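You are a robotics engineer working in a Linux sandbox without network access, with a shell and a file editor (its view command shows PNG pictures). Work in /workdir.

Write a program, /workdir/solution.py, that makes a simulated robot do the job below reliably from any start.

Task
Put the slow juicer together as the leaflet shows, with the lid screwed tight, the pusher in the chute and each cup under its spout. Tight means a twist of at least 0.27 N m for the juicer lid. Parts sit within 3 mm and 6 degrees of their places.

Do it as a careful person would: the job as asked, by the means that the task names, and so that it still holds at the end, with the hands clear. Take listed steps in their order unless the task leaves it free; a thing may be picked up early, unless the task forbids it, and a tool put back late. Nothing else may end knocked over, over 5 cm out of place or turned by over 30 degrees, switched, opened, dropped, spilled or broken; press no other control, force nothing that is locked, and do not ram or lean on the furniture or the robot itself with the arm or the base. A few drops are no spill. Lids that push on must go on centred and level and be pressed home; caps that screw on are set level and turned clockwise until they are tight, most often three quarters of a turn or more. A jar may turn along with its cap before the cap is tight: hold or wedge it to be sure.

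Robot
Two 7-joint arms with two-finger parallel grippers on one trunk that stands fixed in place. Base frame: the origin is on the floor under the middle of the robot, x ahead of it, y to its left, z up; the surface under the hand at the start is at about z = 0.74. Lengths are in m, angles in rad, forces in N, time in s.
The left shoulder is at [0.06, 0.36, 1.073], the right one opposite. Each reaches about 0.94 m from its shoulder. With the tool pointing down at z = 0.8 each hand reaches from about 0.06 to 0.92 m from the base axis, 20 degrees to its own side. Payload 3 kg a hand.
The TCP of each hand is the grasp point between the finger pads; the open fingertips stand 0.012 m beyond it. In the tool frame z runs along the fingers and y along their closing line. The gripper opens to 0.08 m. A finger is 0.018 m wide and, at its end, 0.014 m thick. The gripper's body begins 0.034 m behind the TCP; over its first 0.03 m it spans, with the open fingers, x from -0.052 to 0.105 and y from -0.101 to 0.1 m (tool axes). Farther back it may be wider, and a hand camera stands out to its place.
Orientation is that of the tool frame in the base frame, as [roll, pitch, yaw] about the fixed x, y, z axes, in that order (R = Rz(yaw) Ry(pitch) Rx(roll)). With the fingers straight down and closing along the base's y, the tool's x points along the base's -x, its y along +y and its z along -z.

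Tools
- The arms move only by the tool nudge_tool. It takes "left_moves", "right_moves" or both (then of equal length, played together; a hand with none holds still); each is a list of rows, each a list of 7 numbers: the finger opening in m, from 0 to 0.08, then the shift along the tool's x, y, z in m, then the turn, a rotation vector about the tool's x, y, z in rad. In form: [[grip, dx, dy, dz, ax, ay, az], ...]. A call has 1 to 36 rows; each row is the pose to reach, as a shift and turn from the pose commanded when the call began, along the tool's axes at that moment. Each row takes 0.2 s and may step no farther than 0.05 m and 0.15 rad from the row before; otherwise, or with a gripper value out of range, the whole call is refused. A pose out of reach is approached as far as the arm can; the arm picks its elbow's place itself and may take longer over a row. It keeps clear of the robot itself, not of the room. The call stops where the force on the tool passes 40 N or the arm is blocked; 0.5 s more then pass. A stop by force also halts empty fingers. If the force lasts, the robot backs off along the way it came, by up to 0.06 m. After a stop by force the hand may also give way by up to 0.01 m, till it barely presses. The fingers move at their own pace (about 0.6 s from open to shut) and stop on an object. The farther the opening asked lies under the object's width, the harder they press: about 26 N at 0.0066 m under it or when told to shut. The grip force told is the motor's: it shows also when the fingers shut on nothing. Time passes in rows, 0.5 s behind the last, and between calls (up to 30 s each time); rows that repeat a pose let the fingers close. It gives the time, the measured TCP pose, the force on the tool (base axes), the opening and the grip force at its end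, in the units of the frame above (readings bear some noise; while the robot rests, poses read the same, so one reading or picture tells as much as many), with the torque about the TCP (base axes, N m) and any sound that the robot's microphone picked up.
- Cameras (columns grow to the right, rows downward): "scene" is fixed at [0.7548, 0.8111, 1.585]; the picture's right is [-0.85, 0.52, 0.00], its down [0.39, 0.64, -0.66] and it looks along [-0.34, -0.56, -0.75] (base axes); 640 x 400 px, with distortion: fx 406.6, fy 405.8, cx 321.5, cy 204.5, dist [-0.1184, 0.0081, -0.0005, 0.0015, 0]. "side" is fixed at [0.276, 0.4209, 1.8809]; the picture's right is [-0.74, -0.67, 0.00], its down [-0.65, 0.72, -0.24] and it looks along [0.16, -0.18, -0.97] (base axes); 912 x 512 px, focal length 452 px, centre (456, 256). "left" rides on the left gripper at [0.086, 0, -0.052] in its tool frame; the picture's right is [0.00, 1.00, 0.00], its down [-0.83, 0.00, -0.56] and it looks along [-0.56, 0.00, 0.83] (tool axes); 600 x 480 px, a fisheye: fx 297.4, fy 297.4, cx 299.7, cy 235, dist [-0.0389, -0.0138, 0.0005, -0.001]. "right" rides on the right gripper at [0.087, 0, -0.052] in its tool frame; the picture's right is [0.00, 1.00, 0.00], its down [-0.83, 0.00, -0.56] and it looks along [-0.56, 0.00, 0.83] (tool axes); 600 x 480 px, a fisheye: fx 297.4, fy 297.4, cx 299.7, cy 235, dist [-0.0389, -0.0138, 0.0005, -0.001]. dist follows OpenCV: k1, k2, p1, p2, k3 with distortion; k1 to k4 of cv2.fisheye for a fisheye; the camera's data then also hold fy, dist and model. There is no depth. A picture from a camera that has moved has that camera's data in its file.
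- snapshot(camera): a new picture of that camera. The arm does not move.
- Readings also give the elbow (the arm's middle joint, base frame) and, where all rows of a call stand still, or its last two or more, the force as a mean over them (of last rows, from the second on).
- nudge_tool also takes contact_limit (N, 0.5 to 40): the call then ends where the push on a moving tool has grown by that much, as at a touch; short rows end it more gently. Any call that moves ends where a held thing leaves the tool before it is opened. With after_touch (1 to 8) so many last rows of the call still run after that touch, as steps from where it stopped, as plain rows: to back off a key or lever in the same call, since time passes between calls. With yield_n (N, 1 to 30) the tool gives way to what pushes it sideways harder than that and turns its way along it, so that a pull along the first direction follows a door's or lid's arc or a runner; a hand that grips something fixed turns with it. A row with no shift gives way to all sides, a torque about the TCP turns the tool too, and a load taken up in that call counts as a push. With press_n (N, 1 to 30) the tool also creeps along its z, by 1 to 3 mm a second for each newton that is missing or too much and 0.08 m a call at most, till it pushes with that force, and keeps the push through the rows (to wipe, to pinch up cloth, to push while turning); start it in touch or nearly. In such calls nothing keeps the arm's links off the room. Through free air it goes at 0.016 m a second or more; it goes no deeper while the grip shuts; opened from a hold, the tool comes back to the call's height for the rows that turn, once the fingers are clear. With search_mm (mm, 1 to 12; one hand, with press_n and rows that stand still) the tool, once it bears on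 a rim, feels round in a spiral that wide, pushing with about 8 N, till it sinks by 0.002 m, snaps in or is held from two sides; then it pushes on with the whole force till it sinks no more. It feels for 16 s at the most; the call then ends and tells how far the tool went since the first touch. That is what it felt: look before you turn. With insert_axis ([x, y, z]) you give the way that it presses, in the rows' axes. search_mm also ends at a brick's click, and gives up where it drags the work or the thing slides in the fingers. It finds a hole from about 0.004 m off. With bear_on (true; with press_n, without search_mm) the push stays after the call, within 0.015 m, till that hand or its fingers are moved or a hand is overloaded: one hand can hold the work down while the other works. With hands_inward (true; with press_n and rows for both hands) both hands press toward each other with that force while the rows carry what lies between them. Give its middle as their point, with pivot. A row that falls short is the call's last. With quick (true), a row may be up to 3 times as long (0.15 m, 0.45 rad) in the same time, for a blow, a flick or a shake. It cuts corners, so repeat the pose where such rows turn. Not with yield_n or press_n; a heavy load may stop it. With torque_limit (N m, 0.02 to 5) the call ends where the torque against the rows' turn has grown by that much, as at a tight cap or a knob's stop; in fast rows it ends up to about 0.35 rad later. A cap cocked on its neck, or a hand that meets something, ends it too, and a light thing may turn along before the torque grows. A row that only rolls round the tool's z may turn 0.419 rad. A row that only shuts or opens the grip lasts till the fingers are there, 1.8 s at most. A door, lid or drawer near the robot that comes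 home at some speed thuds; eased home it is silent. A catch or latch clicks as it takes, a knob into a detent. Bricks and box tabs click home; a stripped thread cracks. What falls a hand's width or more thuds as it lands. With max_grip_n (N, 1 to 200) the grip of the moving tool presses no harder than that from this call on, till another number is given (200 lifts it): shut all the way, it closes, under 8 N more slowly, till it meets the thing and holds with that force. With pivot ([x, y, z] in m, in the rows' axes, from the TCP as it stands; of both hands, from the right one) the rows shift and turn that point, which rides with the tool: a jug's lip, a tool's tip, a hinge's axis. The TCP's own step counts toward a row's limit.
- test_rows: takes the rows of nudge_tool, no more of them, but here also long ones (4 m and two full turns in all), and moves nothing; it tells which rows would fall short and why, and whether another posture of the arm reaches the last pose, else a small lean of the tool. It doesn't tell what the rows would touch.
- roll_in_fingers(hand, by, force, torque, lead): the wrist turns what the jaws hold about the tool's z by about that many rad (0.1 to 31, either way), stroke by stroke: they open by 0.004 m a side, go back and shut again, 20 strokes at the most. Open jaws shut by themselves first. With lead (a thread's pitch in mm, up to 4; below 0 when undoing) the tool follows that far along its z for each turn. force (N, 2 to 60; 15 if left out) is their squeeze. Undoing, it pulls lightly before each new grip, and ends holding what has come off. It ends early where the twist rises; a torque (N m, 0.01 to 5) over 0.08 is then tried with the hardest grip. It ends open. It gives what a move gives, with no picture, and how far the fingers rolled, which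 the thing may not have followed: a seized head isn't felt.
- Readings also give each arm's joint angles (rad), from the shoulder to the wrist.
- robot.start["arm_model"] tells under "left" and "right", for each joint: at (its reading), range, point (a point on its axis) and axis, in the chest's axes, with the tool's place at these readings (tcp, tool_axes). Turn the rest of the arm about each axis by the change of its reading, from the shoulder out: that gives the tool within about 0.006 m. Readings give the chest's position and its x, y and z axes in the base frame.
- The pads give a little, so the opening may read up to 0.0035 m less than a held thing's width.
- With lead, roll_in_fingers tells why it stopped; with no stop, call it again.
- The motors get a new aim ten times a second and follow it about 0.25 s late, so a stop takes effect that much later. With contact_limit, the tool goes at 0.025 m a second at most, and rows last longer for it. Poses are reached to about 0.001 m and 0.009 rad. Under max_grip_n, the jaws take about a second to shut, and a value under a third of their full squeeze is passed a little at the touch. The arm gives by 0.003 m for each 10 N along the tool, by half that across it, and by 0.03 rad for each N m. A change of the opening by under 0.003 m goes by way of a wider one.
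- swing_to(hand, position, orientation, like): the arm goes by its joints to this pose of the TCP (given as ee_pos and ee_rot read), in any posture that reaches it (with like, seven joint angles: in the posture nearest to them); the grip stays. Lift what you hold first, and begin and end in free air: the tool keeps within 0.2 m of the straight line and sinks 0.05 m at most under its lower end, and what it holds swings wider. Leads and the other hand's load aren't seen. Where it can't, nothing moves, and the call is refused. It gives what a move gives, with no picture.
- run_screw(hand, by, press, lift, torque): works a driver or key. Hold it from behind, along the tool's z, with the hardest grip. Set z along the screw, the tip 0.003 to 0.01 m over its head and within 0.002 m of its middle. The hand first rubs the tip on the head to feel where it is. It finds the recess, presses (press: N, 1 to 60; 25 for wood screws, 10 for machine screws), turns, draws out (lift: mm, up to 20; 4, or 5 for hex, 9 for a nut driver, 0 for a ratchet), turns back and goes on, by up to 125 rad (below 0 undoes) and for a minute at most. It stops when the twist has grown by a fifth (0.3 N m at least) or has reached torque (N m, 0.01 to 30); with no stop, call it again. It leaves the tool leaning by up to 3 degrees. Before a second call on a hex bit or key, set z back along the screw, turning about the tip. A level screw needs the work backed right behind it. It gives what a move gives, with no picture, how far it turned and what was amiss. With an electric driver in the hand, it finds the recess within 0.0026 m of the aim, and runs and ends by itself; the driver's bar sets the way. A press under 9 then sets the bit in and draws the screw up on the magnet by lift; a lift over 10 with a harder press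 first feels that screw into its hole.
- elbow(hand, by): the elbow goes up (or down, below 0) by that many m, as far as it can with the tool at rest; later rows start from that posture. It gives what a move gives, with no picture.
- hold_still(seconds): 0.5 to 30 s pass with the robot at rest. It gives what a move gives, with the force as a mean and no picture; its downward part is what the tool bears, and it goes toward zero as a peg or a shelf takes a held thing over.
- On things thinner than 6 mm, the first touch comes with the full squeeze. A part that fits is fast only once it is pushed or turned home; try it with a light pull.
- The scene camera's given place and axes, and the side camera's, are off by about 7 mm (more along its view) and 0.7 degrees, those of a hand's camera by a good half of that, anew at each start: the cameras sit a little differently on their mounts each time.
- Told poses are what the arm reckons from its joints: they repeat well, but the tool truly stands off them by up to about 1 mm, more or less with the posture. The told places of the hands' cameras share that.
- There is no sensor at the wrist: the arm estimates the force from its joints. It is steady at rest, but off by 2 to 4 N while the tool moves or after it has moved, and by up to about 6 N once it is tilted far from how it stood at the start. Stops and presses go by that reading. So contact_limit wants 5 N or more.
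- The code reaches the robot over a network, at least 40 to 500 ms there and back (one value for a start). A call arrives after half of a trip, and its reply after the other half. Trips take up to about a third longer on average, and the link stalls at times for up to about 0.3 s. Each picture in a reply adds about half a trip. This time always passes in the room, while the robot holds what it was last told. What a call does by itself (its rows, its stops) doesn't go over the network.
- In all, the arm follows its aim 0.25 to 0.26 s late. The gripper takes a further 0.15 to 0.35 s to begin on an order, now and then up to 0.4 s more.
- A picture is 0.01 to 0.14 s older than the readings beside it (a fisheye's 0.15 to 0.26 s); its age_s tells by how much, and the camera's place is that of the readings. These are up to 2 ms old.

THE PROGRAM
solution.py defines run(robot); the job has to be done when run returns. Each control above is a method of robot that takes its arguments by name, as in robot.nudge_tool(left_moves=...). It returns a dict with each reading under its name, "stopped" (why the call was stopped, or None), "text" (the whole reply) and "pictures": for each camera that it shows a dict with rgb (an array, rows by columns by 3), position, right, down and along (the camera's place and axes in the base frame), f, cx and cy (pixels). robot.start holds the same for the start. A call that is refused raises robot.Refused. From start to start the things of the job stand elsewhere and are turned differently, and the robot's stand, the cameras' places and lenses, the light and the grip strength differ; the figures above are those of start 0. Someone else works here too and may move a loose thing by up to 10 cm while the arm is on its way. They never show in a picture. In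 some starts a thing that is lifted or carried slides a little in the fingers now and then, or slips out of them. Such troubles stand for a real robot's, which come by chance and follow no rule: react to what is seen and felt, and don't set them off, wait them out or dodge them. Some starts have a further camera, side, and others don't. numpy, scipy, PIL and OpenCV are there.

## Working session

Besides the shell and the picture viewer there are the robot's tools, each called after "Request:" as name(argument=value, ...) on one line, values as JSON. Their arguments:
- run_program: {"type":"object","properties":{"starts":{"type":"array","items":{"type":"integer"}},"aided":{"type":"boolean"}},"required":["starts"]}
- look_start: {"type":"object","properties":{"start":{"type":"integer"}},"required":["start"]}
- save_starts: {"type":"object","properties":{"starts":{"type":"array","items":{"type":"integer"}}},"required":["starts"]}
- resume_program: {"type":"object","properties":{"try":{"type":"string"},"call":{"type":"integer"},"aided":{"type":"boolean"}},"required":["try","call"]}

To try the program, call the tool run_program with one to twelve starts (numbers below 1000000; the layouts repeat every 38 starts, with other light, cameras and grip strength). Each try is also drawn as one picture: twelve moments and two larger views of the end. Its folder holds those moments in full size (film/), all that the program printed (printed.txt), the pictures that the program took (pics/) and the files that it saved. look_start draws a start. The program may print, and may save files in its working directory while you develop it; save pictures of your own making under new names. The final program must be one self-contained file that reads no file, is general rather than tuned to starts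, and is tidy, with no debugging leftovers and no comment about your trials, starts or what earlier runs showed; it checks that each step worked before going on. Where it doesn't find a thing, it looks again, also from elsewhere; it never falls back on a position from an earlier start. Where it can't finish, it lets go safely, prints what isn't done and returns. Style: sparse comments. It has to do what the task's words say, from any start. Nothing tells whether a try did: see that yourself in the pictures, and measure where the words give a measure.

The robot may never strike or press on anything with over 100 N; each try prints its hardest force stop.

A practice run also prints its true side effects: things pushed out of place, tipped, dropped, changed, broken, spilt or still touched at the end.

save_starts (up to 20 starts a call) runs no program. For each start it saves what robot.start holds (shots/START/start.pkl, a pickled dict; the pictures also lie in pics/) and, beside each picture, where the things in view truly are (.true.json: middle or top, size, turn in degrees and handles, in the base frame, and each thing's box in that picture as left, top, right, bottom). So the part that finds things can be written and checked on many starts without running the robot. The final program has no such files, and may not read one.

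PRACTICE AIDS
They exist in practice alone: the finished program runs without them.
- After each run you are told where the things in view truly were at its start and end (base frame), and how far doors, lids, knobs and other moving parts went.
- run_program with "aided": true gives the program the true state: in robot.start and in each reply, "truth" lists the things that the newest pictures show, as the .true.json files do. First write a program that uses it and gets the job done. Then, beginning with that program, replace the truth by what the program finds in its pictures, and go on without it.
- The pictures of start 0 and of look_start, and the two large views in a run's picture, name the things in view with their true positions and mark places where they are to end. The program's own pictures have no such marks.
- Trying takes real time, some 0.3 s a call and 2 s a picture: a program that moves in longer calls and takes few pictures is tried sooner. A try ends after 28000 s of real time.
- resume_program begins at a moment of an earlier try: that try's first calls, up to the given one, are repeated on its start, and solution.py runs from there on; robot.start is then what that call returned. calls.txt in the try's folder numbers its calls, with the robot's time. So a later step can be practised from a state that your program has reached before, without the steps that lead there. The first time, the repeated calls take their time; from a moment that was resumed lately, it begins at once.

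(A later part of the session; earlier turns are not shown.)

```bash
cd /workdir && wc -l src/*.py && cat src/a_*.py src/b_*.py src/c_*.py
```

```text
   93 src/a_head.py
   79 src/b_shape.py
  170 src/c_view.py
  252 src/d_parts.py
  183 src/e_arm.py
  243 src/f_plan.py
  403 src/g_job.py
 1423 total
"""Assembles the slow juicer: cups, bowl, seal, cage, sieve, auger, lid, pusher.

The hand cameras find each part by fitting its outline; the same fit measures how a part lies in the fingers.
"""
from collections import Counter, namedtuple
from contextlib import suppress
from itertools import product

import cv2
import numpy as np
from scipy.spatial.transform import Rotation

MM = 0.001
TABLE = 0.74
BOARD = 0.011
UP = np.array([0.0, 0.0, 1.0])
DOWN = np.diag([-1.0, 1.0, -1.0])


# ---------------------------------------------------------------- geometry

def turn(vector):
    return cv2.Rodrigues(np.array(vector, float))[0]


def turn_of(R):
    return Rotation.from_matrix(R).as_rotvec()


def unit(v):
    return v / (np.linalg.norm(v, axis=-1, keepdims=True) + 1e-12)


def wrap(angle, period=2 * np.pi):
    return (angle + period / 2) % period - period / 2


def frame(p=(0, 0, 0), R=np.eye(3)):
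    T = np.eye(4)
    T[:3, :3], T[:3, 3] = R, p
    return T


def inverse(T):
    return frame(-T[:3, :3].T @ T[:3, 3], T[:3, :3].T)


def apply(T, points):
    return points @ T[:3, :3].T + T[:3, 3]


def spin(angle):
    return frame(R=turn([0, 0, angle]))


def shifted(T, shift):
    return frame(T[:3, 3] + shift, T[:3, :3])


def raised(T, height):
    return shifted(T, UP * height)


def along(T, distance):
    return shifted(T, T[:3, 2] * distance)


def tilt_of(T):
    return np.arccos(np.clip(T[2, 2], -1, 1))


def yaw_of(T):
    return np.arctan2(T[1, 0] - T[0, 1], T[0, 0] + T[1, 1])


def skyward(T):
    """The direction round the frame's own z in which its side faces up."""
    return np.arctan2(T[2, 1], T[2, 0])


def pointing(yaw, pitch=0.0):
    return turn([0, 0, yaw]) @ turn([0, -pitch, 0]) @ DOWN


def between(A, B, t):
    R = A[:3, :3] @ turn(t * turn_of(A[:3, :3].T @ B[:3, :3]))
    return frame(A[:3, 3] + t * (B[:3, 3] - A[:3, 3]), R)


def box_corners(box):
    return np.array(np.meshgrid(*np.reshape(box, (3, 2)))).reshape(3, -1).T


# ---------------------------------------------------------------- shapes

class Shape:
    """Turned profiles [(r, z), ...] and boxes (x0, x1, y0, y1, z0, z1), in mm, standing on z = 0."""

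    def __init__(self, profiles=(), boxes=(), rings=(), clear=False, pitch=3.0):
        self.profiles = [np.array(p, float) * MM for p in profiles]
        self.boxes = [np.reshape(b, (3, 2)) * MM for b in boxes]
        self.clear, self.pitch = clear, pitch * MM
        self.radius = max([p[:, 0].max() for p in self.profiles], default=0.0)
        self.height = max([p[:, 1].max() for p in self.profiles] + [b[2, 1] for b in self.boxes])
        self.middle = UP * self.height / 2
        self.walls, creases = [], []
        filled = np.zeros((640, 320), np.uint8)
        for p in self.profiles:
            cv2.fillPoly(filled, [np.int32(np.round(p * 2000 + [0, 160]))], 1)
            step = np.roll(p, -1, 0) - p
            normals = unit(np.c_[step[:, 1], -step[:, 0]])
            for k in np.flatnonzero(p[:, 0] > 0):
                self.walls.append((p[k], step[k], normals[k]))
                creases.append(self._circle(*p[k], normals[k - 1], normals[k]))
        for y, r, z in rings:
            creases.append(self._circle(r * MM, z * MM, [0, 1], [0, -1]) + np.r_[0, y * MM, np.zeros(10)])
        creases += [line for box in self.boxes for line in self._box_lines(box)]
        self.creases = np.vstack(creases)
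        outside, inside = (cv2.distanceTransform(m, cv2.DIST_L2, 5) for m in (1 - filled, filled))
        self.field = np.minimum(outside - inside, 400) / 2000

    def _circle(self, r, z, first, second):
        a = np.linspace(0, 2 * np.pi, int(2 * np.pi * r / self.pitch) + 6, endpoint=False)[:, None]
        out = np.hstack([np.cos(a), np.sin(a), 0 * a])
        return np.hstack([out * r + UP * z, np.cross(UP, out)] + [out * n[0] + UP * n[1] for n in (first, second)])

    def _box_lines(self, box):
        for k in range(3):
            i, j = (k + 1) % 3, (k + 2) % 3
            for a, b in ((0, 0), (0, 1), (1, 0), (1, 1)):
                line = np.zeros((max(1, int(np.ptp(box[k]) / self.pitch)), 12))
                line[:, k] = box[k, 0] + np.ptp(box[k]) * (np.arange(len(line)) + 0.5) / len(line)
                line[:, [i, j, 3 + k, 6 + i, 9 + j]] = box[i, a], box[j, b], 1, 2 * a - 1, 2 * b - 1
                yield line

    def distance(self, points):
        r, z = np.hypot(points[..., 0], points[..., 1]), points[..., 2]
        d = self.field[np.clip(z * 2000 + 160.5, 0, 639).astype(int), np.minimum(r * 2000 + 0.5, 319).astype(int)]
        for box in self.boxes:
            over = np.maximum(box[:, 0] - points, points - box[:, 1])
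            d = np.minimum(d, np.linalg.norm(np.maximum(over, 0), axis=-1) + np.minimum(over.max(-1), 0))
        return d

    def outline(self, eye):
        """Points, tangents and weights of the edges that show from this place."""
        points, tangents, first, second = np.split(self.creases, 4, 1)
        facing = [((eye - points) * n).sum(1) > 0 for n in (first, second)]
        weights = np.where(facing[0] != facing[1], 1.0, 0.35 * (facing[0] | self.clear))
        for start, step, (nr, nz) in self.walls:
            count = int(np.linalg.norm(step) / self.pitch)
            cos = (nr * start[0] + nz * (start[1] - eye[2])) / (nr * np.hypot(*eye[:2]) + 1e-12)
            for side in (-1, 1) if count and abs(cos) < 0.97 else ():
                a = np.arctan2(eye[1], eye[0]) + side * np.arccos(cos)
                plane = np.array([[np.cos(a), np.sin(a), 0], UP])
                line = (start + step * (np.arange(count)[:, None] + 0.5) / count) @ plane
                points, weights = np.vstack([points, line]), np.r_[weights, np.ones(count)]
                tangents = np.vstack([tangents, np.tile(unit(step @ plane), (count, 1))])
        points, tangents, weights = (v[weights > 0] for v in (points, tangents, weights))
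        shows = ~self.hides(points, eye)
        return points[shows], tangents[shows], weights[shows]

    def hides(self, points, eye):
        hidden, left = np.zeros(len(points), bool), np.arange(0 if self.clear else len(points))
        way, gone = unit(points - eye), np.linalg.norm(points - eye, axis=1) - 0.002
        for _ in range(30):
            if len(left):
                d = self.distance(eye + way[left] * gone[left, None])
                hidden[left], gone[left] = d < -0.0007, gone[left] - np.maximum(d, 0.0012)
                left = left[~hidden[left] & (gone[left] > 0)]
        return hidden


# ---------------------------------------------------------------- pictures

def finger_boxes(opening):
    for side in (-1, 1):
        for x, y0, y1, z0, z1 in ((9, 0, 14, -5, 12), (10, 7, 20, -14, -5), (10.5, 9, 26, -34, -14)):
            y = sorted(side * (opening / 2 + v * MM) for v in (y0, y1))
            yield np.array([-x * MM, x * MM, *y, z0 * MM, z1 * MM])


def told_pose(picture):
    return frame(picture['position'], np.array([picture[k] for k in ('right', 'down', 'along')]).T)


class View:
    """A hand camera's picture. The mount is the camera's true pose in its told frame; screens are things that may hide others.

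    A tone is log brightness, red over green and green over blue, each relative to the table's wood.
    """

    def __init__(self, picture, tool, opening, mount, screens=()):
        self.told, self.screens = told_pose(picture), screens
        self.f, self.centre = picture['f'], np.array([picture['cx'], picture['cy']])
        self.lens, self.tool, self.opening = picture['dist'], tool, opening
        rgb = cv2.GaussianBlur(np.float32(picture['rgb']), (0, 0), 0.7)
        level = cv2.GaussianBlur(rgb, (0, 0), 3) + 30
        mix = np.float32([[1 / 3, 1 / 3, 1 / 3], [1, 0, -1], [0.5, -1, 0.5]]).T
        self.slopes = [cv2.Scharr(rgb, -1, *d) / (32 * level) @ mix for d in ((1, 0), (0, 1))]
        self.lit = np.zeros(rgb.shape[:2], np.uint8)
        cv2.circle(self.lit, np.int32(self.centre), int(self.f * 0.98), 1, -1)
        self.noise = 0.012 + 1.2 * np.median(np.linalg.norm(self.slopes[0], axis=2)[self.lit > 0])
        tone = np.log(rgb + 12) @ np.float32([[1 / 3, 1 / 3, 1 / 3], [1, -1, 0], [0, 1, -1]]).T
        warm = tone[(self.lit > 0) & (tone[..., 1] + tone[..., 2] > 0.25)]
        self.tone = tone - np.median(warm[warm[:, 0] >= np.median(warm[:, 0])], 0) if len(warm) else tone
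        self.mount(mount)

    def mount(self, mount):
        self.pose = self.told @ mount
        self.place, self.inward = self.pose[:3, 3], inverse(self.pose)
        hand = np.zeros_like(self.lit)
        for box in finger_boxes(self.opening):
            cv2.fillConvexPoly(hand, cv2.convexHull(np.int32(self.project(apply(self.tool, box_corners(box))))), 1)
        body = np.linspace([0.024, -0.104, -0.034], [0.024, 0.104, -0.034], 20)
        edge = self.project(apply(self.tool, body))
        cv2.fillPoly(hand, [np.int32(np.vstack([edge, edge[[-1, 0]] + [0, 999]]))], 1)
        free = self.lit & (1 - hand)
        self.free = cv2.erode(free, np.ones((5, 5), np.uint8), borderValue=0, borderType=cv2.BORDER_CONSTANT)

    def cover(self, shape, pose):
        hull = cv2.convexHull(np.int32(self.project(apply(pose, shape.creases[:, :3]))))
        cv2.fillConvexPoly(self.free, hull, 0)
        cv2.polylines(self.free, [hull], True, 0, 5)

    def project(self, points):
        q = apply(self.inward, points)
        r = np.hypot(q[..., 0], q[..., 1]) + 1e-9
        a = np.arctan2(r, q[..., 2])
        k, s = self.lens, np.minimum(a * a, 1.7)
        return self.centre + q[..., :2] * (self.f * a * (1 + s * (k[0] + s * (k[1] + s * (k[2] + s * k[3])))) / r)[..., None]

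    def pick(self, image, uv):
        u, v = (np.clip(uv[..., k] + 0.5, 0, image.shape[1 - k] - 1).astype(int) for k in (0, 1))
        return image[v, u]

    def sees(self, points):
        return self.pick(self.free, self.project(points)) > 0

    def sample(self, image, points):
        uv = np.float32(self.project(points))
        return cv2.remap(image, uv[..., 0], uv[..., 1], cv2.INTER_LINEAR), self.pick(self.free, uv)

    def edges(self, shape, pose):
        points, tangents, weights = shape.outline(apply(inverse(pose), self.place))
        keep = self.sees(apply(pose, points))
        for screen in self.screens:
            if screen.shape is not shape and screen.pose is not None:
                keep &= ~screen.shape.hides(apply(inverse(screen.pose) @ pose, points), apply(inverse(screen.pose), self.place))
        return points[keep], tangents[keep], weights[keep]

    def match(self, points, tangents, spread):
        """For each edge point: the way across it (pixels per metre), the offset of the picture's edge, and its support."""
        ray = points - self.place
        across, scale = unit(np.cross(ray, tangents)), self.f / np.linalg.norm(ray, axis=1, keepdims=True)
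        uv, beside, ahead = self.project(np.stack([points, points + across / scale, points + tangents * 1e-4]))
        t = unit(ahead - uv)
        n = np.c_[-t[:, 1], t[:, 0]]
        n *= ((beside - uv) * n).sum(1, keepdims=True)
        step = max(0.5, spread / 5)
        s = np.arange(-13, 14) * step
        line = np.float32(uv[:, None] + s[:, None] * n[:, None])
        gx, gy = (cv2.remap(g, line[..., 0], line[..., 1], cv2.INTER_LINEAR) for g in self.slopes)
        tx, ty = np.float32(t.T[:, :, None, None])
        strong, stray = np.linalg.norm(gy * tx - gx * ty, axis=2), np.linalg.norm(gx * tx + gy * ty, axis=2)
        a, b, c = strong[:, :-2], strong[:, 1:-1], strong[:, 2:]
        offset = s[1:-1] + step * 0.5 * (a - c) / np.minimum(a - 2 * b + c, -1e-9)
        power = (np.maximum(b - 1.5 * stray[:, 1:-1], 0) * ((b >= a) & (b > c))) ** 2
        offset = np.where(power > 0, offset, 0)
        weight = power / (power + self.noise ** 2) * np.exp(-0.5 * (offset / spread) ** 2)
        return across * scale, (weight * offset).sum(1) / (weight.sum(1) + 1e-9), weight.max(1)


def nudged(T, step):
    return frame(T[:3, 3] + step[:3], turn(step[3:]) @ T[:3, :3])


def normal_equations(view, edges, pose, spread, pivots):
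    points, tangents, weights = edges
    points = apply(pose, points)
    across, offset, support = view.match(points, tangents @ pose[:3, :3].T, spread)
    J = np.hstack([np.hstack([across, np.cross(points - pivot, across)]) for pivot in pivots])
    weighted = J * (weights * support / (support + 0.15) / (4 + spread ** 2))[:, None]
    return weighted.T @ J, weighted.T @ offset


def fit(shape, pose, views, spreads=(5, 4, 3, 2, 1.5, 1, 1), freedom=(0.02,) * 3 + (0.3,) * 3, axes=np.eye(3)):
    """Moves the shape onto the pictures' edges; freedom says how far it may shift and turn along the axes."""
    basis = np.kron(np.eye(2), axes)
    stiffness = basis @ np.diag(np.array(freedom) ** -2.0) @ basis.T
    centred, gone = pose @ frame(shape.middle), np.zeros(6)
    for k, spread in enumerate(spreads):
        if k % 3 == 0:
            edges = [view.edges(shape, pose) for view in views]
        H, b = stiffness.copy(), -stiffness @ gone
        for view, e in zip(views, edges):
            if len(e[0]):
                dH, db = normal_equations(view, e, pose, spread, [centred[:3, 3]])
                H, b = H + dH, b + db
        step = 1.3 * np.linalg.solve(H, b)
        centred, gone = nudged(centred, step), gone + step
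        pose = centred @ frame(-shape.middle)
    return pose


def support(shape, pose, views):
    """The share of the shape's edges that the pictures confirm."""
    found, total = 0.0, 8.0
    for view in views:
        points, tangents, weights = view.edges(shape, pose)
        if len(points):
            found += weights @ view.match(apply(pose, points), tangents @ pose[:3, :3].T, 1.0)[2]
            total += weights.sum()
    return found / total


def follow(shape, expected, others, view, margin, freedom, axes=np.eye(3)):
    """Support and pose of the fit near the expected pose, or of one farther off that is better by the margin."""
    poses = [fit(shape, expected, [view], (3, 2, 1.5, 1, 1), freedom, axes)]
    poses += [fit(shape, pose, [view], (10, 8, 6, 4, 3, 2, 1.5, 1, 1), freedom, axes) for pose in [expected] + others]
    scores = np.array([support(shape, pose, [view]) for pose in poses])
    best = scores.argmax() if scores.max() > scores[0] + margin else 0
    return scores[best], poses[best]


def calibrate(shape, pose, views, spreads=(8, 8, 7, 6, 5, 4, 4, 3, 3, 2, 2, 1.5, 1.5, 1, 1, 1, 0.8, 0.8)):
    """Finds the camera's mount and the pose of a standing shape together."""
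    stiffness = np.diag(np.array([0.02, 0.02, 0.0004, 0.001, 0.001, 0.1] + [0.005] * 3 + [0.008] * 3) ** -2.0)
    mount, gone = np.eye(4), np.zeros(12)
    for spread in spreads:
        H, b = stiffness.copy(), -stiffness @ gone
        for view in views:
            view.mount(mount)
            dH, db = normal_equations(view, view.edges(shape, pose), pose, spread, [pose[:3, 3], view.place])
            basis = np.kron(np.diag([1, 1, 0, 0]), np.eye(3)) - np.kron(np.diag([0, 0, 1, 1]), view.told[:3, :3])
            H, b = H + basis.T @ dH @ basis, b + basis.T @ db
        step = 1.3 * np.linalg.solve(H, b)
        pose, mount, gone = nudged(pose, step[:6]), nudged(mount, step[6:]), gone + step
    for view in views:
        view.mount(mount)
    return pose, mount
```

```bash
cd /workdir && cat src/d_*.py src/e_*.py
```

```text
# ---------------------------------------------------------------- parts

class Part:
    """Lengths in mm. The paint (tone, spread) shows at the spot (r, z); rims (r, z) guide the search.

    The seat is (mate, y and z in the base's frame, z at which the part first meets the others).
    A grip is (radius of the pinched wall or 0, TCP height, width, opening). For a fallen part there are more of them, the holds,
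    and the handles (x, z, roll of the closing line, width). Set down at one of its slants, a part falls upright.
    """

    def __init__(self, name, profiles, paint, spot, seat=('', 0, 0, 0), grip=(), rims=(), lugs=(), order=0,
                 holds=(), handles=(), slants=(), inner_rings=(), drop=0, sink=0, turns=False, **drawing):
        self.name, self.paint, self.order, self.turns, self.slants = name, np.array(paint), order, turns, slants
        self.round, self.shape = Shape(profiles, **drawing), Shape(profiles, lugs, **drawing)
        self.detail = Shape(profiles, rings=inner_rings, **drawing) if inner_rings else self.shape
        self.lugs = Shape(boxes=lugs, clear=True) if lugs else None
        around = np.arange(8) * np.pi / 4
        self.spots = np.c_[spot[0] * np.cos(around), spot[0] * np.sin(around), np.full(8, spot[1])] * MM
        self.rims, self.grip, self.holds, self.handles = np.array(rims) * MM, np.array(grip) * MM, np.array(holds) * MM, handles
        self.mate, self.rise, self.drop, self.sink = seat[0], (seat[3] - seat[2]) * MM, drop * MM, sink * MM
        self.seat = frame([0, seat[1] * MM, seat[2] * MM], turn([0, 0, -np.pi / 2]))
        self.is_cup = seat[1] != 0
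        self.lead = np.array([0, 0.035 * np.sign(seat[1]), 0.018]) if self.is_cup else UP * (self.rise + 0.03)
        self.pose, self.fell = None, False

    def centre(self, pose=None):
        return apply(self.pose if pose is None else pose, self.shape.middle)

    def covers(self, places, height):
        local = apply(inverse(self.pose), places * [1, 1, 0] + UP * (TABLE + height))
        return (self.shape.distance(local) < 0.012) | (np.linalg.norm((places - self.centre())[..., :2], axis=-1) < self.shape.radius)

    def grips(self, lean, yaws, lies):
        """Extra cost, tool pose in the part's frame, opening and width of each grip at this lean from the part's axis."""
        even_depth = UP * (0.012 * (max(np.cos(lean), 0) - 1) + 0.009 * abs(np.sin(lean)))
        for R in (pointing(yaw, lean) for yaw in yaws):
            offers = [(0, even_depth, self.grip)] if abs(lean) < (1.1 if self.grip[0] else 2.0) else []
            offers += [(2, -0.005 * R[:, 2], hold) for hold in self.holds if lies and (abs(lean) > 2 or not hold[0])]
            for cost, shift, (wall, height, width, opening) in offers:
                for side in (-1, 1) if wall else (0,):
                    yield cost, frame(UP * height + shift + R[:, 1] * wall * side, R), opening, width
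        for x, z, roll, width in self.handles if lies else ():
            for yaw in (0, np.pi):
                grip, opening = frame([x * MM, 0, z * MM], turn([roll, 0, 0]) @ pointing(yaw, lean)), (width + 20) * MM
                if self.round.distance(apply(grip, finger_points(opening))).min() > 0.003:
                    yield 2, grip, opening, width * MM


CLEAR = [(-0.3, -0.13, -0.2), (0.4, 0.12, 0.14)]
GREY = [(-0.5, -0.15, -0.25), (0.7, 0.12, 0.14)]
DARK = [(-1.5, -0.13, -0.22), (0.5, 0.14, 0.16)]
SURE = 0.42
BOARD_SHAPE = Shape(boxes=[(-150, 150, -130, 130, 0, 11)], pitch=8)
LEAFLET_SHAPE = Shape(boxes=[(0, 330, -215, 215, -120, 3)], pitch=50)


def make_base():
    body = [(0, 6), (60, 6), (54.9, 105.4), (54.9, 113.6), (50.9, 113.6), (50.9, 105.4), (6.4, 105.4), (6.4, 134.4),
            (4.3, 137), (0, 137)]
    base = Part('base', [body], [(-0.52, 0.48, -0.27), (0.6, 0.2, 0.13)], (30, 90))
    base.round = base.shape = Shape([body], [(-63.5, 63.5, -127.6, 127.6, 0, 6)], [(93, 28.8, 7), (-93, 28.8, 7)])
    return base


def make_parts():
    """The loose parts, in the leaflet's order."""
    cup = [(0, 0), (27, 0), (27.9, 78)]
    cup_holds = [(0, 40, 55, 76), (0, 13, 55, 76)]
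    posts = [(42, 44.5, -4.7, 4.7, 8, 52), (-44.5, -42, -4.7, 4.7, 8, 52)]
    return [
        Part('juice cup', [cup + [(0, 78)]], CLEAR, (10, 60), ('base', 93, 8, 10), (0, 70, 55, 80),
             rims=[(27, 0), (27, 78)], holds=cup_holds, inner_rings=[(0, 24.7, 78), (0, 24, 4)], clear=True),
        Part('pulp cup', [cup + [(24.7, 78), (24, 4), (0, 4)]], DARK, (8, 70), ('base', -93, 8, 10), (0, 70, 55, 80),
             rims=[(26.5, 78)], holds=cup_holds),
        Part('bowl', [[(0, 0), (49.7, 0), (49.7, 52), (0, 52)]], CLEAR, (28, 15), ('base', 0, 105.4, 137), (48.5, 48, 3, 30),
             rims=[(49, 1), (49, 52)], lugs=[(49, 83.8, -14.1, 14.1, 1, 15.8), (-83.8, -49, -9.9, 9.9, 0, 14.7)], order=1,
             handles=[(69, 8, 0, 28), (-69, 8, 0, 20), (69, 8, np.pi / 2, 15), (-69, 8, np.pi / 2, 15)],
             slants=(0.45, 0.85), rings=[(0, 7.6, 3.4)], clear=True),
        Part('seal', [[(8.5, 0), (15, 0), (16, 1), (16, 9), (15, 10), (8.5, 10), (7.5, 9), (7.5, 1)]],
             [(-0.4, 0.37, 0.42), (0.4, 0.12, 0.16)], (11.5, 9), ('base', 0, 109.4, 137), (0, 14, 31, 50),
             slants=(0.45, 0.85), drop=5, pitch=1.5),
        Part('cage', [[(41.7, z0), (45.8, z0), (45.8, z1), (41.7, z1)] for z0, z1 in ((0, 8), (52, 62))], GREY, (44, 61),
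             ('bowl', 0, 109.4, 158), (43.8, 64, 4, 30), rims=[(44, 6), (44, 61)],
             lugs=posts + [p[2:4] + p[:2] + p[4:] for p in posts], order=4, holds=[(43.8, 3, 4, 30)], slants=(0.45,)),
        Part('sieve', [[(0, 0), (28.8, 0), (40.2, 61.7), (40.3, 76), (36.8, 76), (25, 3), (0, 3)]], DARK, (15, 68),
             ('cage', 0, 109.4, 172), (38.6, 77, 3.5, 30), rims=[(38.5, 76)], holds=[(0, 10, 62, 80)]),
        Part('auger', [[(0, 0), (21.1, 0), (27.8, 56.4), (23.9, 62.6), (8.8, 63.6), (8.8, 84), (0, 84)]],
             [(-0.63, 0.23, 0.25), (0.35, 0.1, 0.14)], (10, 35), ('base', 0, 119.4, 186), (0, 79, 17.5, 44),
             holds=[(0, 42, 53, 72), (0, 13, 46, 68)], turns=True, pitch=2),
        Part('lid', [[(0, 0), (54.8, 0), (51.1, 43), (22.6, 61), (22.6, 106), (0, 106)]], CLEAR, (35, 35),
             ('bowl', 0, 151.4, 172), (0, 94, 45, 80), rims=[(54, 2), (51, 43), (22, 106)],
             holds=[(0, 82, 45, 72), (52.8, 5, 4, 30)], slants=(0.45,), sink=4.4, turns=True, rings=[(0, 19.2, 57.4)], clear=True),
        Part('pusher', [[(0, 0), (17.3, 0), (18.2, 42.2), (23.8, 42.2), (23.8, 45.8), (11.1, 47.3), (11.3, 68), (0, 68)]],
             [(-1.3, -0.14, -0.25), (0.4, 0.1, 0.12)], (8, 30), ('lid', 0, 211.2, 254), (0, 63, 23, 50),
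             holds=[(0, 26, 36, 54), (0, 10, 35, 54)], pitch=2),
    ]


def likeness(tones, paint):
    return np.exp(-0.5 * (((tones - paint[0]) / paint[1]) ** 2).sum(-1))


def table_grid(centre, half, step=0.0025):
    x, y = (np.arange(c - h, c + h, step) for c, h in zip(centre, half))
    return np.stack(np.meshgrid(x, y, [TABLE], indexing='ij'), -1)[:, :, 0]


def mean_over(views, grid, measure):
    """Averages a map over the views that see each place; near views count more."""
    total, count = 0.0, 0.2
    for view in views:
        tones, seen = view.sample(view.tone, grid)
        weight = seen * np.minimum(0.16 / ((grid - view.place) ** 2).sum(-1), 1.5) ** 1.5
        total, count = total + weight * measure(tones), count + weight
    return total / count


def rim_map(views, grid, radius):
    """How well a level circle of this radius, centred on each place of the grid, lies on edges."""
    def directions(tones):
        gx, gy = (cv2.Sobel(tones * np.float32([1, 2, 2]), -1, *d) / 8 for d in ((1, 0), (0, 1)))
        return ((gx + 1j * gy) ** 2).sum(-1) / ((gx ** 2 + gy ** 2).sum(-1) + 0.03 ** 2)

    field, step = mean_over(views, grid, directions), grid[0, 1, 1] - grid[0, 0, 1]
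    span = np.arange(-int(radius / step) - 3, int(radius / step) + 4) * step
    place = span + 1j * span[:, None]
    kernel = np.exp(-0.5 * ((abs(place) - radius) / 0.0025) ** 2 + 2j * np.angle(place))
    return sum(cv2.filter2D(f(field), -1, f(kernel), borderType=cv2.BORDER_CONSTANT) for f in (np.real, np.imag)) / abs(kernel).sum()


def likely_places(part, views, grid, taken, fallen=False):
    if len(part.rims) and not fallen:
        heat = np.max([sum(rim_map(views, grid + UP * (z + lift), r) for r, z in part.rims) for lift in (0, BOARD)], 0)
    else:
        height = min(part.shape.radius, part.shape.height) if fallen else part.spots[0, 2]
        heat = mean_over(views, grid + UP * (height + 0.003), lambda tones: likeness(tones, part.paint))
        size = part.shape.radius / 0.005
        heat = cv2.GaussianBlur(heat, (0, 0), size) - 0.7 * cv2.GaussianBlur(heat, (0, 0), 2.5 * size)
    for other in taken:
        heat[other.covers(grid, 0.03 if fallen else 0.01)] = 0
    places = []
    while len(places) < 5 and heat.max() > max([0.02] + [0.4 * h for h, _ in places]):
        place = grid[np.unravel_index(heat.argmax(), heat.shape)]
        places.append((heat.max(), place))
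        heat[np.linalg.norm(grid - place, axis=-1) < 0.04] = 0
    return [place for _, place in places]


def nearest_views(views, point, count=4):
    return sorted((v for v in views if v.sees(point)), key=lambda v: np.linalg.norm(v.place - point))[:count]


def merit(part, pose, views):
    points = apply(pose, part.spots)
    shades = [likeness(v.pick(v.tone, v.project(points[v.sees(points)])), part.paint) for v in views]
    paint = np.concatenate(shades + [[0.0]]).mean()
    return support(part.round, pose, views) * min(1.0, 0.4 + 2 * paint)


def attitudes(part, place, tilt, count):
    height = abs(np.cos(tilt)) * part.shape.height / 2 + np.sin(tilt) * part.shape.radius * 0.8 + 0.004
    for a in np.arange(count) * 2 * np.pi / count:
        yield frame(place + UP * height, turn([tilt * np.cos(a), tilt * np.sin(a), 0])) @ frame(-part.shape.middle)


def best_fit(part, starts, views):
    poses = [fit(part.round, pose, views, (7, 6, 5, 4, 3, 2)) for pose in starts]
    pose = fit(part.round, max(poses, key=lambda pose: merit(part, pose, views)), views, (3, 2, 1.5, 1, 1))
    return merit(part, pose, views), pose


def settled(part, pose, views):
    """Refines a pose; a part that leans less than a board's edge would make it lean is stood flat."""
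    pose = fit(part.shape, pose, views, (3, 2, 1.5, 1, 1))
    foot = TABLE + BOARD * (pose[2, 3] > TABLE + BOARD / 2)
    if tilt_of(pose) > 0.3 * BOARD / part.shape.radius or abs(pose[2, 3] - foot) > 0.004:
        return pose
    pose = frame([*part.centre(pose)[:2], foot], turn([0, 0, yaw_of(pose)]))
    return fit(part.shape, pose, views, (2, 1.5, 1, 1), (0.01, 0.01, 0.0003, 1e-4, 1e-4, 0.1))


def with_yaw(part, pose, views):
    turned = [pose @ spin(a) for a in np.arange(0, 2 * np.pi / part.order, 0.04)] if part.order else [pose]
    return max(turned, key=lambda pose: support(part.lugs, pose, views)) if part.order else pose


def which_way_up(part, pose, views):
    """The pose, or the same end over end where the finer edges confirm that better."""
    flipped = pose @ frame(2 * part.shape.middle, turn([np.pi, 0, 0]))
    poses = [settled(part, with_yaw(part, either, views), views) for either in (pose, flipped)]
    bias = 1.0 if part.name == 'seal' else 0.01
    return max(poses, key=lambda pose: support(part.detail, pose, views) + bias * pose[2, 2])


def guesses(part, views, grid, taken):
    """Sets of poses to start from: standing, leaning on a board's edge, fallen."""
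    for place in likely_places(part, views, grid, taken):
        yield [*attitudes(part, place, 0.0, 1)]
        yield [*attitudes(part, place, np.arcsin(min(0.55, 0.009 / part.shape.radius)), 6)]
    for place in likely_places(part, views, grid, taken, fallen=True):
        yield [pose for tilt, count in ((0.0, 1), (1.5, 12), (np.pi, 1)) for pose in attitudes(part, place, tilt, count)]


def search(part, views, levels):
    """The part's pose on one of these levels (a grid and the things that stand on it), or None."""
    best = (SURE, None, None)
    for starts, taken in ((starts, taken) for grid, taken in levels for starts in guesses(part, views, grid, taken)):
        near = nearest_views(views, part.centre(starts[0]))
        score, pose = best_fit(part, starts, near)
        if score > best[0] and not any(other.covers(part.centre(pose), 0.03) for other in taken):
            best = (score, pose, near)
        if best[0] > 0.6:
            break
    _, pose, near = best
    return None if pose is None else settled(part, with_yaw(part, pose, near), near)


def find_sheet(views, centre, inside, outside, shade):
    """Places a large flat thing near the centre: the shade is high at the inside points and low at the outside ones."""
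    points, shades = np.vstack([inside, outside]), [np.float32(shade(view.tone)) for view in views]
    best = frame(centre)
    for reach, steps, twist in ((0.12, 13, 0.4), (0.02, 9, 0.06)):
        shifts = np.linspace(-reach, reach, steps)
        poses = [nudged(best, np.array([x, y, 0, 0, 0, a])) for x in shifts for y in shifts for a in shifts * twist / reach]
        spots = np.array([apply(pose, points) for pose in poses])
        values, seen = np.array([view.sample(image, spots) for view, image in zip(views, shades)]).swapaxes(0, 1)
        means = (values * seen).sum(0) / (seen.sum(0) + 0.1)
        scores = means[:, :len(inside)].mean(1) - means[:, len(inside):].mean(1)
        best = poses[scores.argmax()]
    return best if scores.max() > 0.25 else None


def border(x, y):
    t = np.linspace(-1, 1, 9)[:, None]
    return np.vstack([t * [x, 0, 0] + [0, s * y, 0] for s in (-1, 1)] + [t * [0, y, 0] + [s * x, 0, 0] for s in (-1, 1)])


def find_board(views, centre):
    inside, outside = (np.vstack([border(0.15 + d, 0.13 + d) for d in ds]) for ds in ((-0.006, -0.02), (0.006, 0.02)))
    pose = find_sheet(views, centre, inside + UP * BOARD, outside, lambda tone: np.clip(-2 * tone[..., 0], 0, 1))
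    return None if pose is None else fit(BOARD_SHAPE, pose, views, freedom=(0.01, 0.01, 1e-4, 1e-4, 1e-4, 0.05))


def find_leaflet(views, centre):
    slope = frame(R=turn([0, -0.94, 0]))
    inside, outside = (np.vstack([border(0.1 + d, 0.21 + d)[:27] for d in ds]) + [0.1, 0, 0] for ds in ((-0.006, -0.02), (0.008, 0.02)))
    inside, outside = apply(slope, inside), apply(slope, outside)
    outside[:, 2] = np.maximum(outside[:, 2], 0)
    pose = find_sheet(views, centre, inside, outside, lambda tone: np.clip(-3 * (tone[..., 1] + tone[..., 2]), 0, 1))
    return None if pose is None else pose @ slope


# ---------------------------------------------------------------- arms

class Trouble(Exception):
    """A step did not go as planned."""


def box_skin(box, pitch=16):
    lines = [np.linspace(a, b, int((b - a) / pitch) + 2) for a, b in np.reshape(box, (3, 2))]
    points = np.stack(np.meshgrid(*lines), -1).reshape(-1, 3)
    return points[((points == box[::2]) | (points == box[1::2])).any(1)] * MM


SHARES = np.linspace(0, 1, 21)
HAND = np.vstack([box_skin(box) for box in ((-19, 19, -104, 104, -50, -34), (-30, 30, -104, 104, -100, -50),
                                            (-52, -30, -16, 16, -80, -46), (30, 110, -15, 15, -80, -50))])


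def finger_points(opening):
    return np.vstack([box_corners(box) for box in finger_boxes(opening)])


def gap_between(A, B):
    return np.linalg.norm(A[:3, 3] - B[:3, 3]), np.linalg.norm(turn_of(A[:3, :3].T @ B[:3, :3]))


def paced(poses, step=0.04):
    """Rows along a chain of poses, with a soft start and end."""
    gaps = np.array([gap_between(*pair) for pair in zip(poses, poses[1:])])
    marks = np.r_[0, np.cumsum((gaps / [step, 0.125]).max(1))]
    if marks[-1] < 0.005:
        return []
    k = np.arange(1, int(np.ceil(marks[-1] + 1.6)) + 1)
    gone = np.cumsum(np.minimum(1, np.minimum(k, k[::-1]) / 2.5))
    places = np.interp(gone / gone[-1] * marks[-1], marks, np.arange(len(poses)))
    return [between(poses[i], poses[i + 1], t - i) for t, i in zip(places, np.minimum(places.astype(int), len(poses) - 2))]


class Arm:
    def __init__(self, robot, side):
        self.robot, self.side, self.sign = robot, side, 1 if side == 'left' else -1
        start, model = robot.start, robot.start['arm_model'][side]
        self.chest = frame(start['chest position'], np.array(start['chest axes']).T)
        self.zero, self.limits, self.points, self.axes = (np.array(model[k]) for k in ('at', 'range', 'point', 'axis'))
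        self.tip = frame(model['tcp'], np.array(model['tool_axes']).T)
        self.shoulder = apply(self.chest, self.points[0])
        self.mount, self.grip, self.parked, self.solved = np.eye(4), 0.08, False, {}
        self.load = self.held = None
        self.squint, self.barred = 0.0, []
        self.read(start)
        self.camera = inverse(self.pose) @ told_pose(start['pictures'][side])

    def read(self, reply):
        value = lambda name: np.array(reply[f'{self.side}_{name}'])
        self.pose = frame(value('ee_pos'), Rotation.from_euler('xyz', value('ee_rot')).as_matrix())
        self.width, self.torque, self.joints = float(value('gripper_width')), value('ft_torque'), value('joint angles')
        return reply

    def chain(self, joints):
        T, points, axes = self.chest, [], []
        for point, axis, angle in zip(self.points, self.axes, joints - self.zero):
            points.append(apply(T, point))
            axes.append(T[:3, :3] @ axis)
            R = turn(unit(axis) * angle)
            T = T @ frame(point - R @ point, R)
        return T @ self.tip, np.array(points), np.array(axes)

    def posture(self, pose):
        """Joint angles for the pose with the elbow up, whatever their limits; None where it is out of reach."""
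        key = np.round(pose[:3], 4).tobytes()
        if key not in self.solved:
            wrist = along(pose, -0.2)[:3, 3] - self.shoulder
            heading = np.arctan2(wrist[1], wrist[0])
            joints = np.array([-self.sign * heading, 0.3, 0, 2.0, 0, 0.8, self.sign * (yaw_of(pose @ frame(R=DOWN)) - heading)])
            self.solved[key], straight = None, np.array([0, 0, 1, 0, 0.6, 0, 0]) * 1e-5
            for _ in range(16):
                T, points, axes = self.chain(joints)
                error = np.r_[pose[:3, 3] - T[:3, 3], turn_of(pose[:3, :3] @ T[:3, :3].T)]
                J = np.vstack([np.cross(axes, T[:3, 3] - points).T, axes.T])
                step = np.linalg.solve(J.T @ J + np.diag(straight + 3e-6), J.T @ error - straight * joints)
                if np.abs(error).max() < 5e-4 and np.abs(step).max() < 0.03:
                    joints[6] = self.limits[6].mean() + wrap(joints[6] - self.limits[6].mean())
                    self.solved[key] = joints
                    break
                joints = joints + step / max(1, np.abs(step).max() / 0.5)
        return self.solved[key]

    def reaches(self, pose):
        if pose[2, 2] > 0.15 or any(distance < 0.12 and angle < 0.35 for distance, angle in (gap_between(pose, bar) for bar in self.barred)):
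            return False
        joints = self.posture(pose)
        return joints is not None and joints[3] > 0.75 and np.abs(joints[4]) < 1.7 and (
            np.minimum(joints - self.limits[:, 0], self.limits[:, 1] - joints) > [0.2, 0.2, 0.2, 0.155, 0.2, 0.2, 0.18]).all()

    def clockwise_room(self, joints):
        return joints[6] - self.limits[6, 0] if self.sign > 0 else self.limits[6, 1] - joints[6]

    def bulk(self, pose):
        """Centres and radii of balls round the hand's body, the wrist and the forearm."""
        points = self.chain(self.posture(pose))[1]
        links = [along(pose, -0.14)[:3, 3], along(pose, -0.23)[:3, 3], *np.linspace(points[4], points[3], 5)]
        return np.vstack([apply(pose, HAND), links]), np.r_[np.full(len(HAND), 0.004), np.full(len(links), 0.068)]

    def tips(self):
        """Points of the fingers and of what they hold, in the tool frame."""
        if self.load is None:
            return finger_points(self.grip)
        points = self.load.shape.creases[::4, :3]
        return np.vstack([finger_points(self.width), apply(self.held, np.vstack([points, points[::2] * [0.45, 0.45, 1], points[::2] * [1, 1, 0.5]]))])

    def over(self, pose, height):
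        """The pose lifted till nothing hangs below the height, and shifted where the elbow would stretch or fold too far."""
        lowest = apply(pose, np.vstack([HAND, self.tips()]))[:, 2].min()
        lifted = raised(pose, max(0.0, TABLE + height - lowest))
        inward = unit((self.shoulder - lifted[:3, 3]) * [1, 1, 0])
        for distance in sorted(np.arange(-0.08, 0.15, 0.01), key=abs):
            joints = self.posture(frame(lifted[:3, 3] + inward * distance, pose[:3, :3]))
            if joints is not None and 0.72 < joints[3] < 2.93:
                return frame(lifted[:3, 3] + inward * distance, pose[:3, :3])
        return None

    def sweep(self, A, B):
        """Poses at even height from A to B along which the joints turn steadily."""
        first, last = self.posture(A), self.posture(B)
        poses = [self.chain(first + t * (last - first))[0] for t in SHARES]
        return [A] + [raised(pose, A[2, 3] + t * (B[2, 3] - A[2, 3]) - pose[2, 3]) for t, pose in zip(SHARES, poses)][1:-1] + [B]

    def straighten(self, pose):
        """The elbow wanders sideways from move to move; this brings it back up while the hand stays at the pose."""
        joints = self.posture(pose)
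        if np.abs(self.joints - joints).max() < 0.35:
            return
        distance, angle = gap_between(self.chain((self.joints + joints) / 2)[0], pose)
        if distance + 0.1 * angle < 0.02:
            with suppress(self.robot.Refused):
                return self.read(self.robot.swing_to(hand=self.side, position=pose[:3, 3].tolist(), like=joints.tolist(),
                                                     orientation=Rotation.from_matrix(pose[:3, :3]).as_euler('xyz').tolist()))
        with suppress(self.robot.Refused):
            self.read(self.robot.elbow(hand=self.side, by=0.1))

    def send(self, poses, **feel):
        """One call with as many of the poses as fit in it; gives their number and why the call stopped."""
        rows = []
        for pose in poses[:36]:
            step = inverse(self.pose) @ pose
            rows.append([self.grip, *step[:3, 3].tolist(), *turn_of(step[:3, :3]).tolist()])
            if np.linalg.norm(rows[-1][4:]) > 2.9:
                break
        try:
            return len(rows), self.read(self.robot.nudge_tool(**{self.side + '_moves': rows}, **feel))['stopped']
        except self.robot.Refused as refusal:
            raise Trouble(f'a move was refused: {refusal}')

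    def play(self, poses, **feel):
        """Runs through the poses, one a row. A call that feels returns why it stopped; for others a stop is trouble."""
        self.parked, trail = False, [self.pose] + poses
        while poses:
            count, stopped = self.send(poses, **feel)
            if self.load is not None and self.width < 0.0012:
                raise Trouble(f'the {self.load.name} slipped out of the fingers')
            if stopped and feel:
                return stopped
            distance, angle = gap_between(self.pose, poses[count - 1])
            if stopped or not feel and (distance > 0.008 or angle > 0.04):
                self.barred += [self.pose, poses[-1]]
                last = np.argmin([np.dot(gap_between(self.pose, pose), [3, 1]) for pose in trail])
                self.send(paced([self.pose] + trail[:max(last, 1)][::-1][:4]) + [trail[max(last - 4, 0)]])
                raise Trouble(f'the {self.side} arm was held up: {stopped or "out of reach"}')
            poses = poses[count:]
        return None

    def move(self, goal, step=0.04, **feel):
        return self.play(paced([self.pose, goal], step), **feel)

    def fingers(self, opening):
        self.grip = float(min(opening, 0.08))
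        self.play([self.pose] * 2)

    def look(self, screens):
        picture = self.robot.snapshot(camera=self.side)['pictures'][self.side]
        self.pose = told_pose(picture) @ inverse(self.camera)
        return View(picture, self.pose, self.width, self.mount, screens)
```

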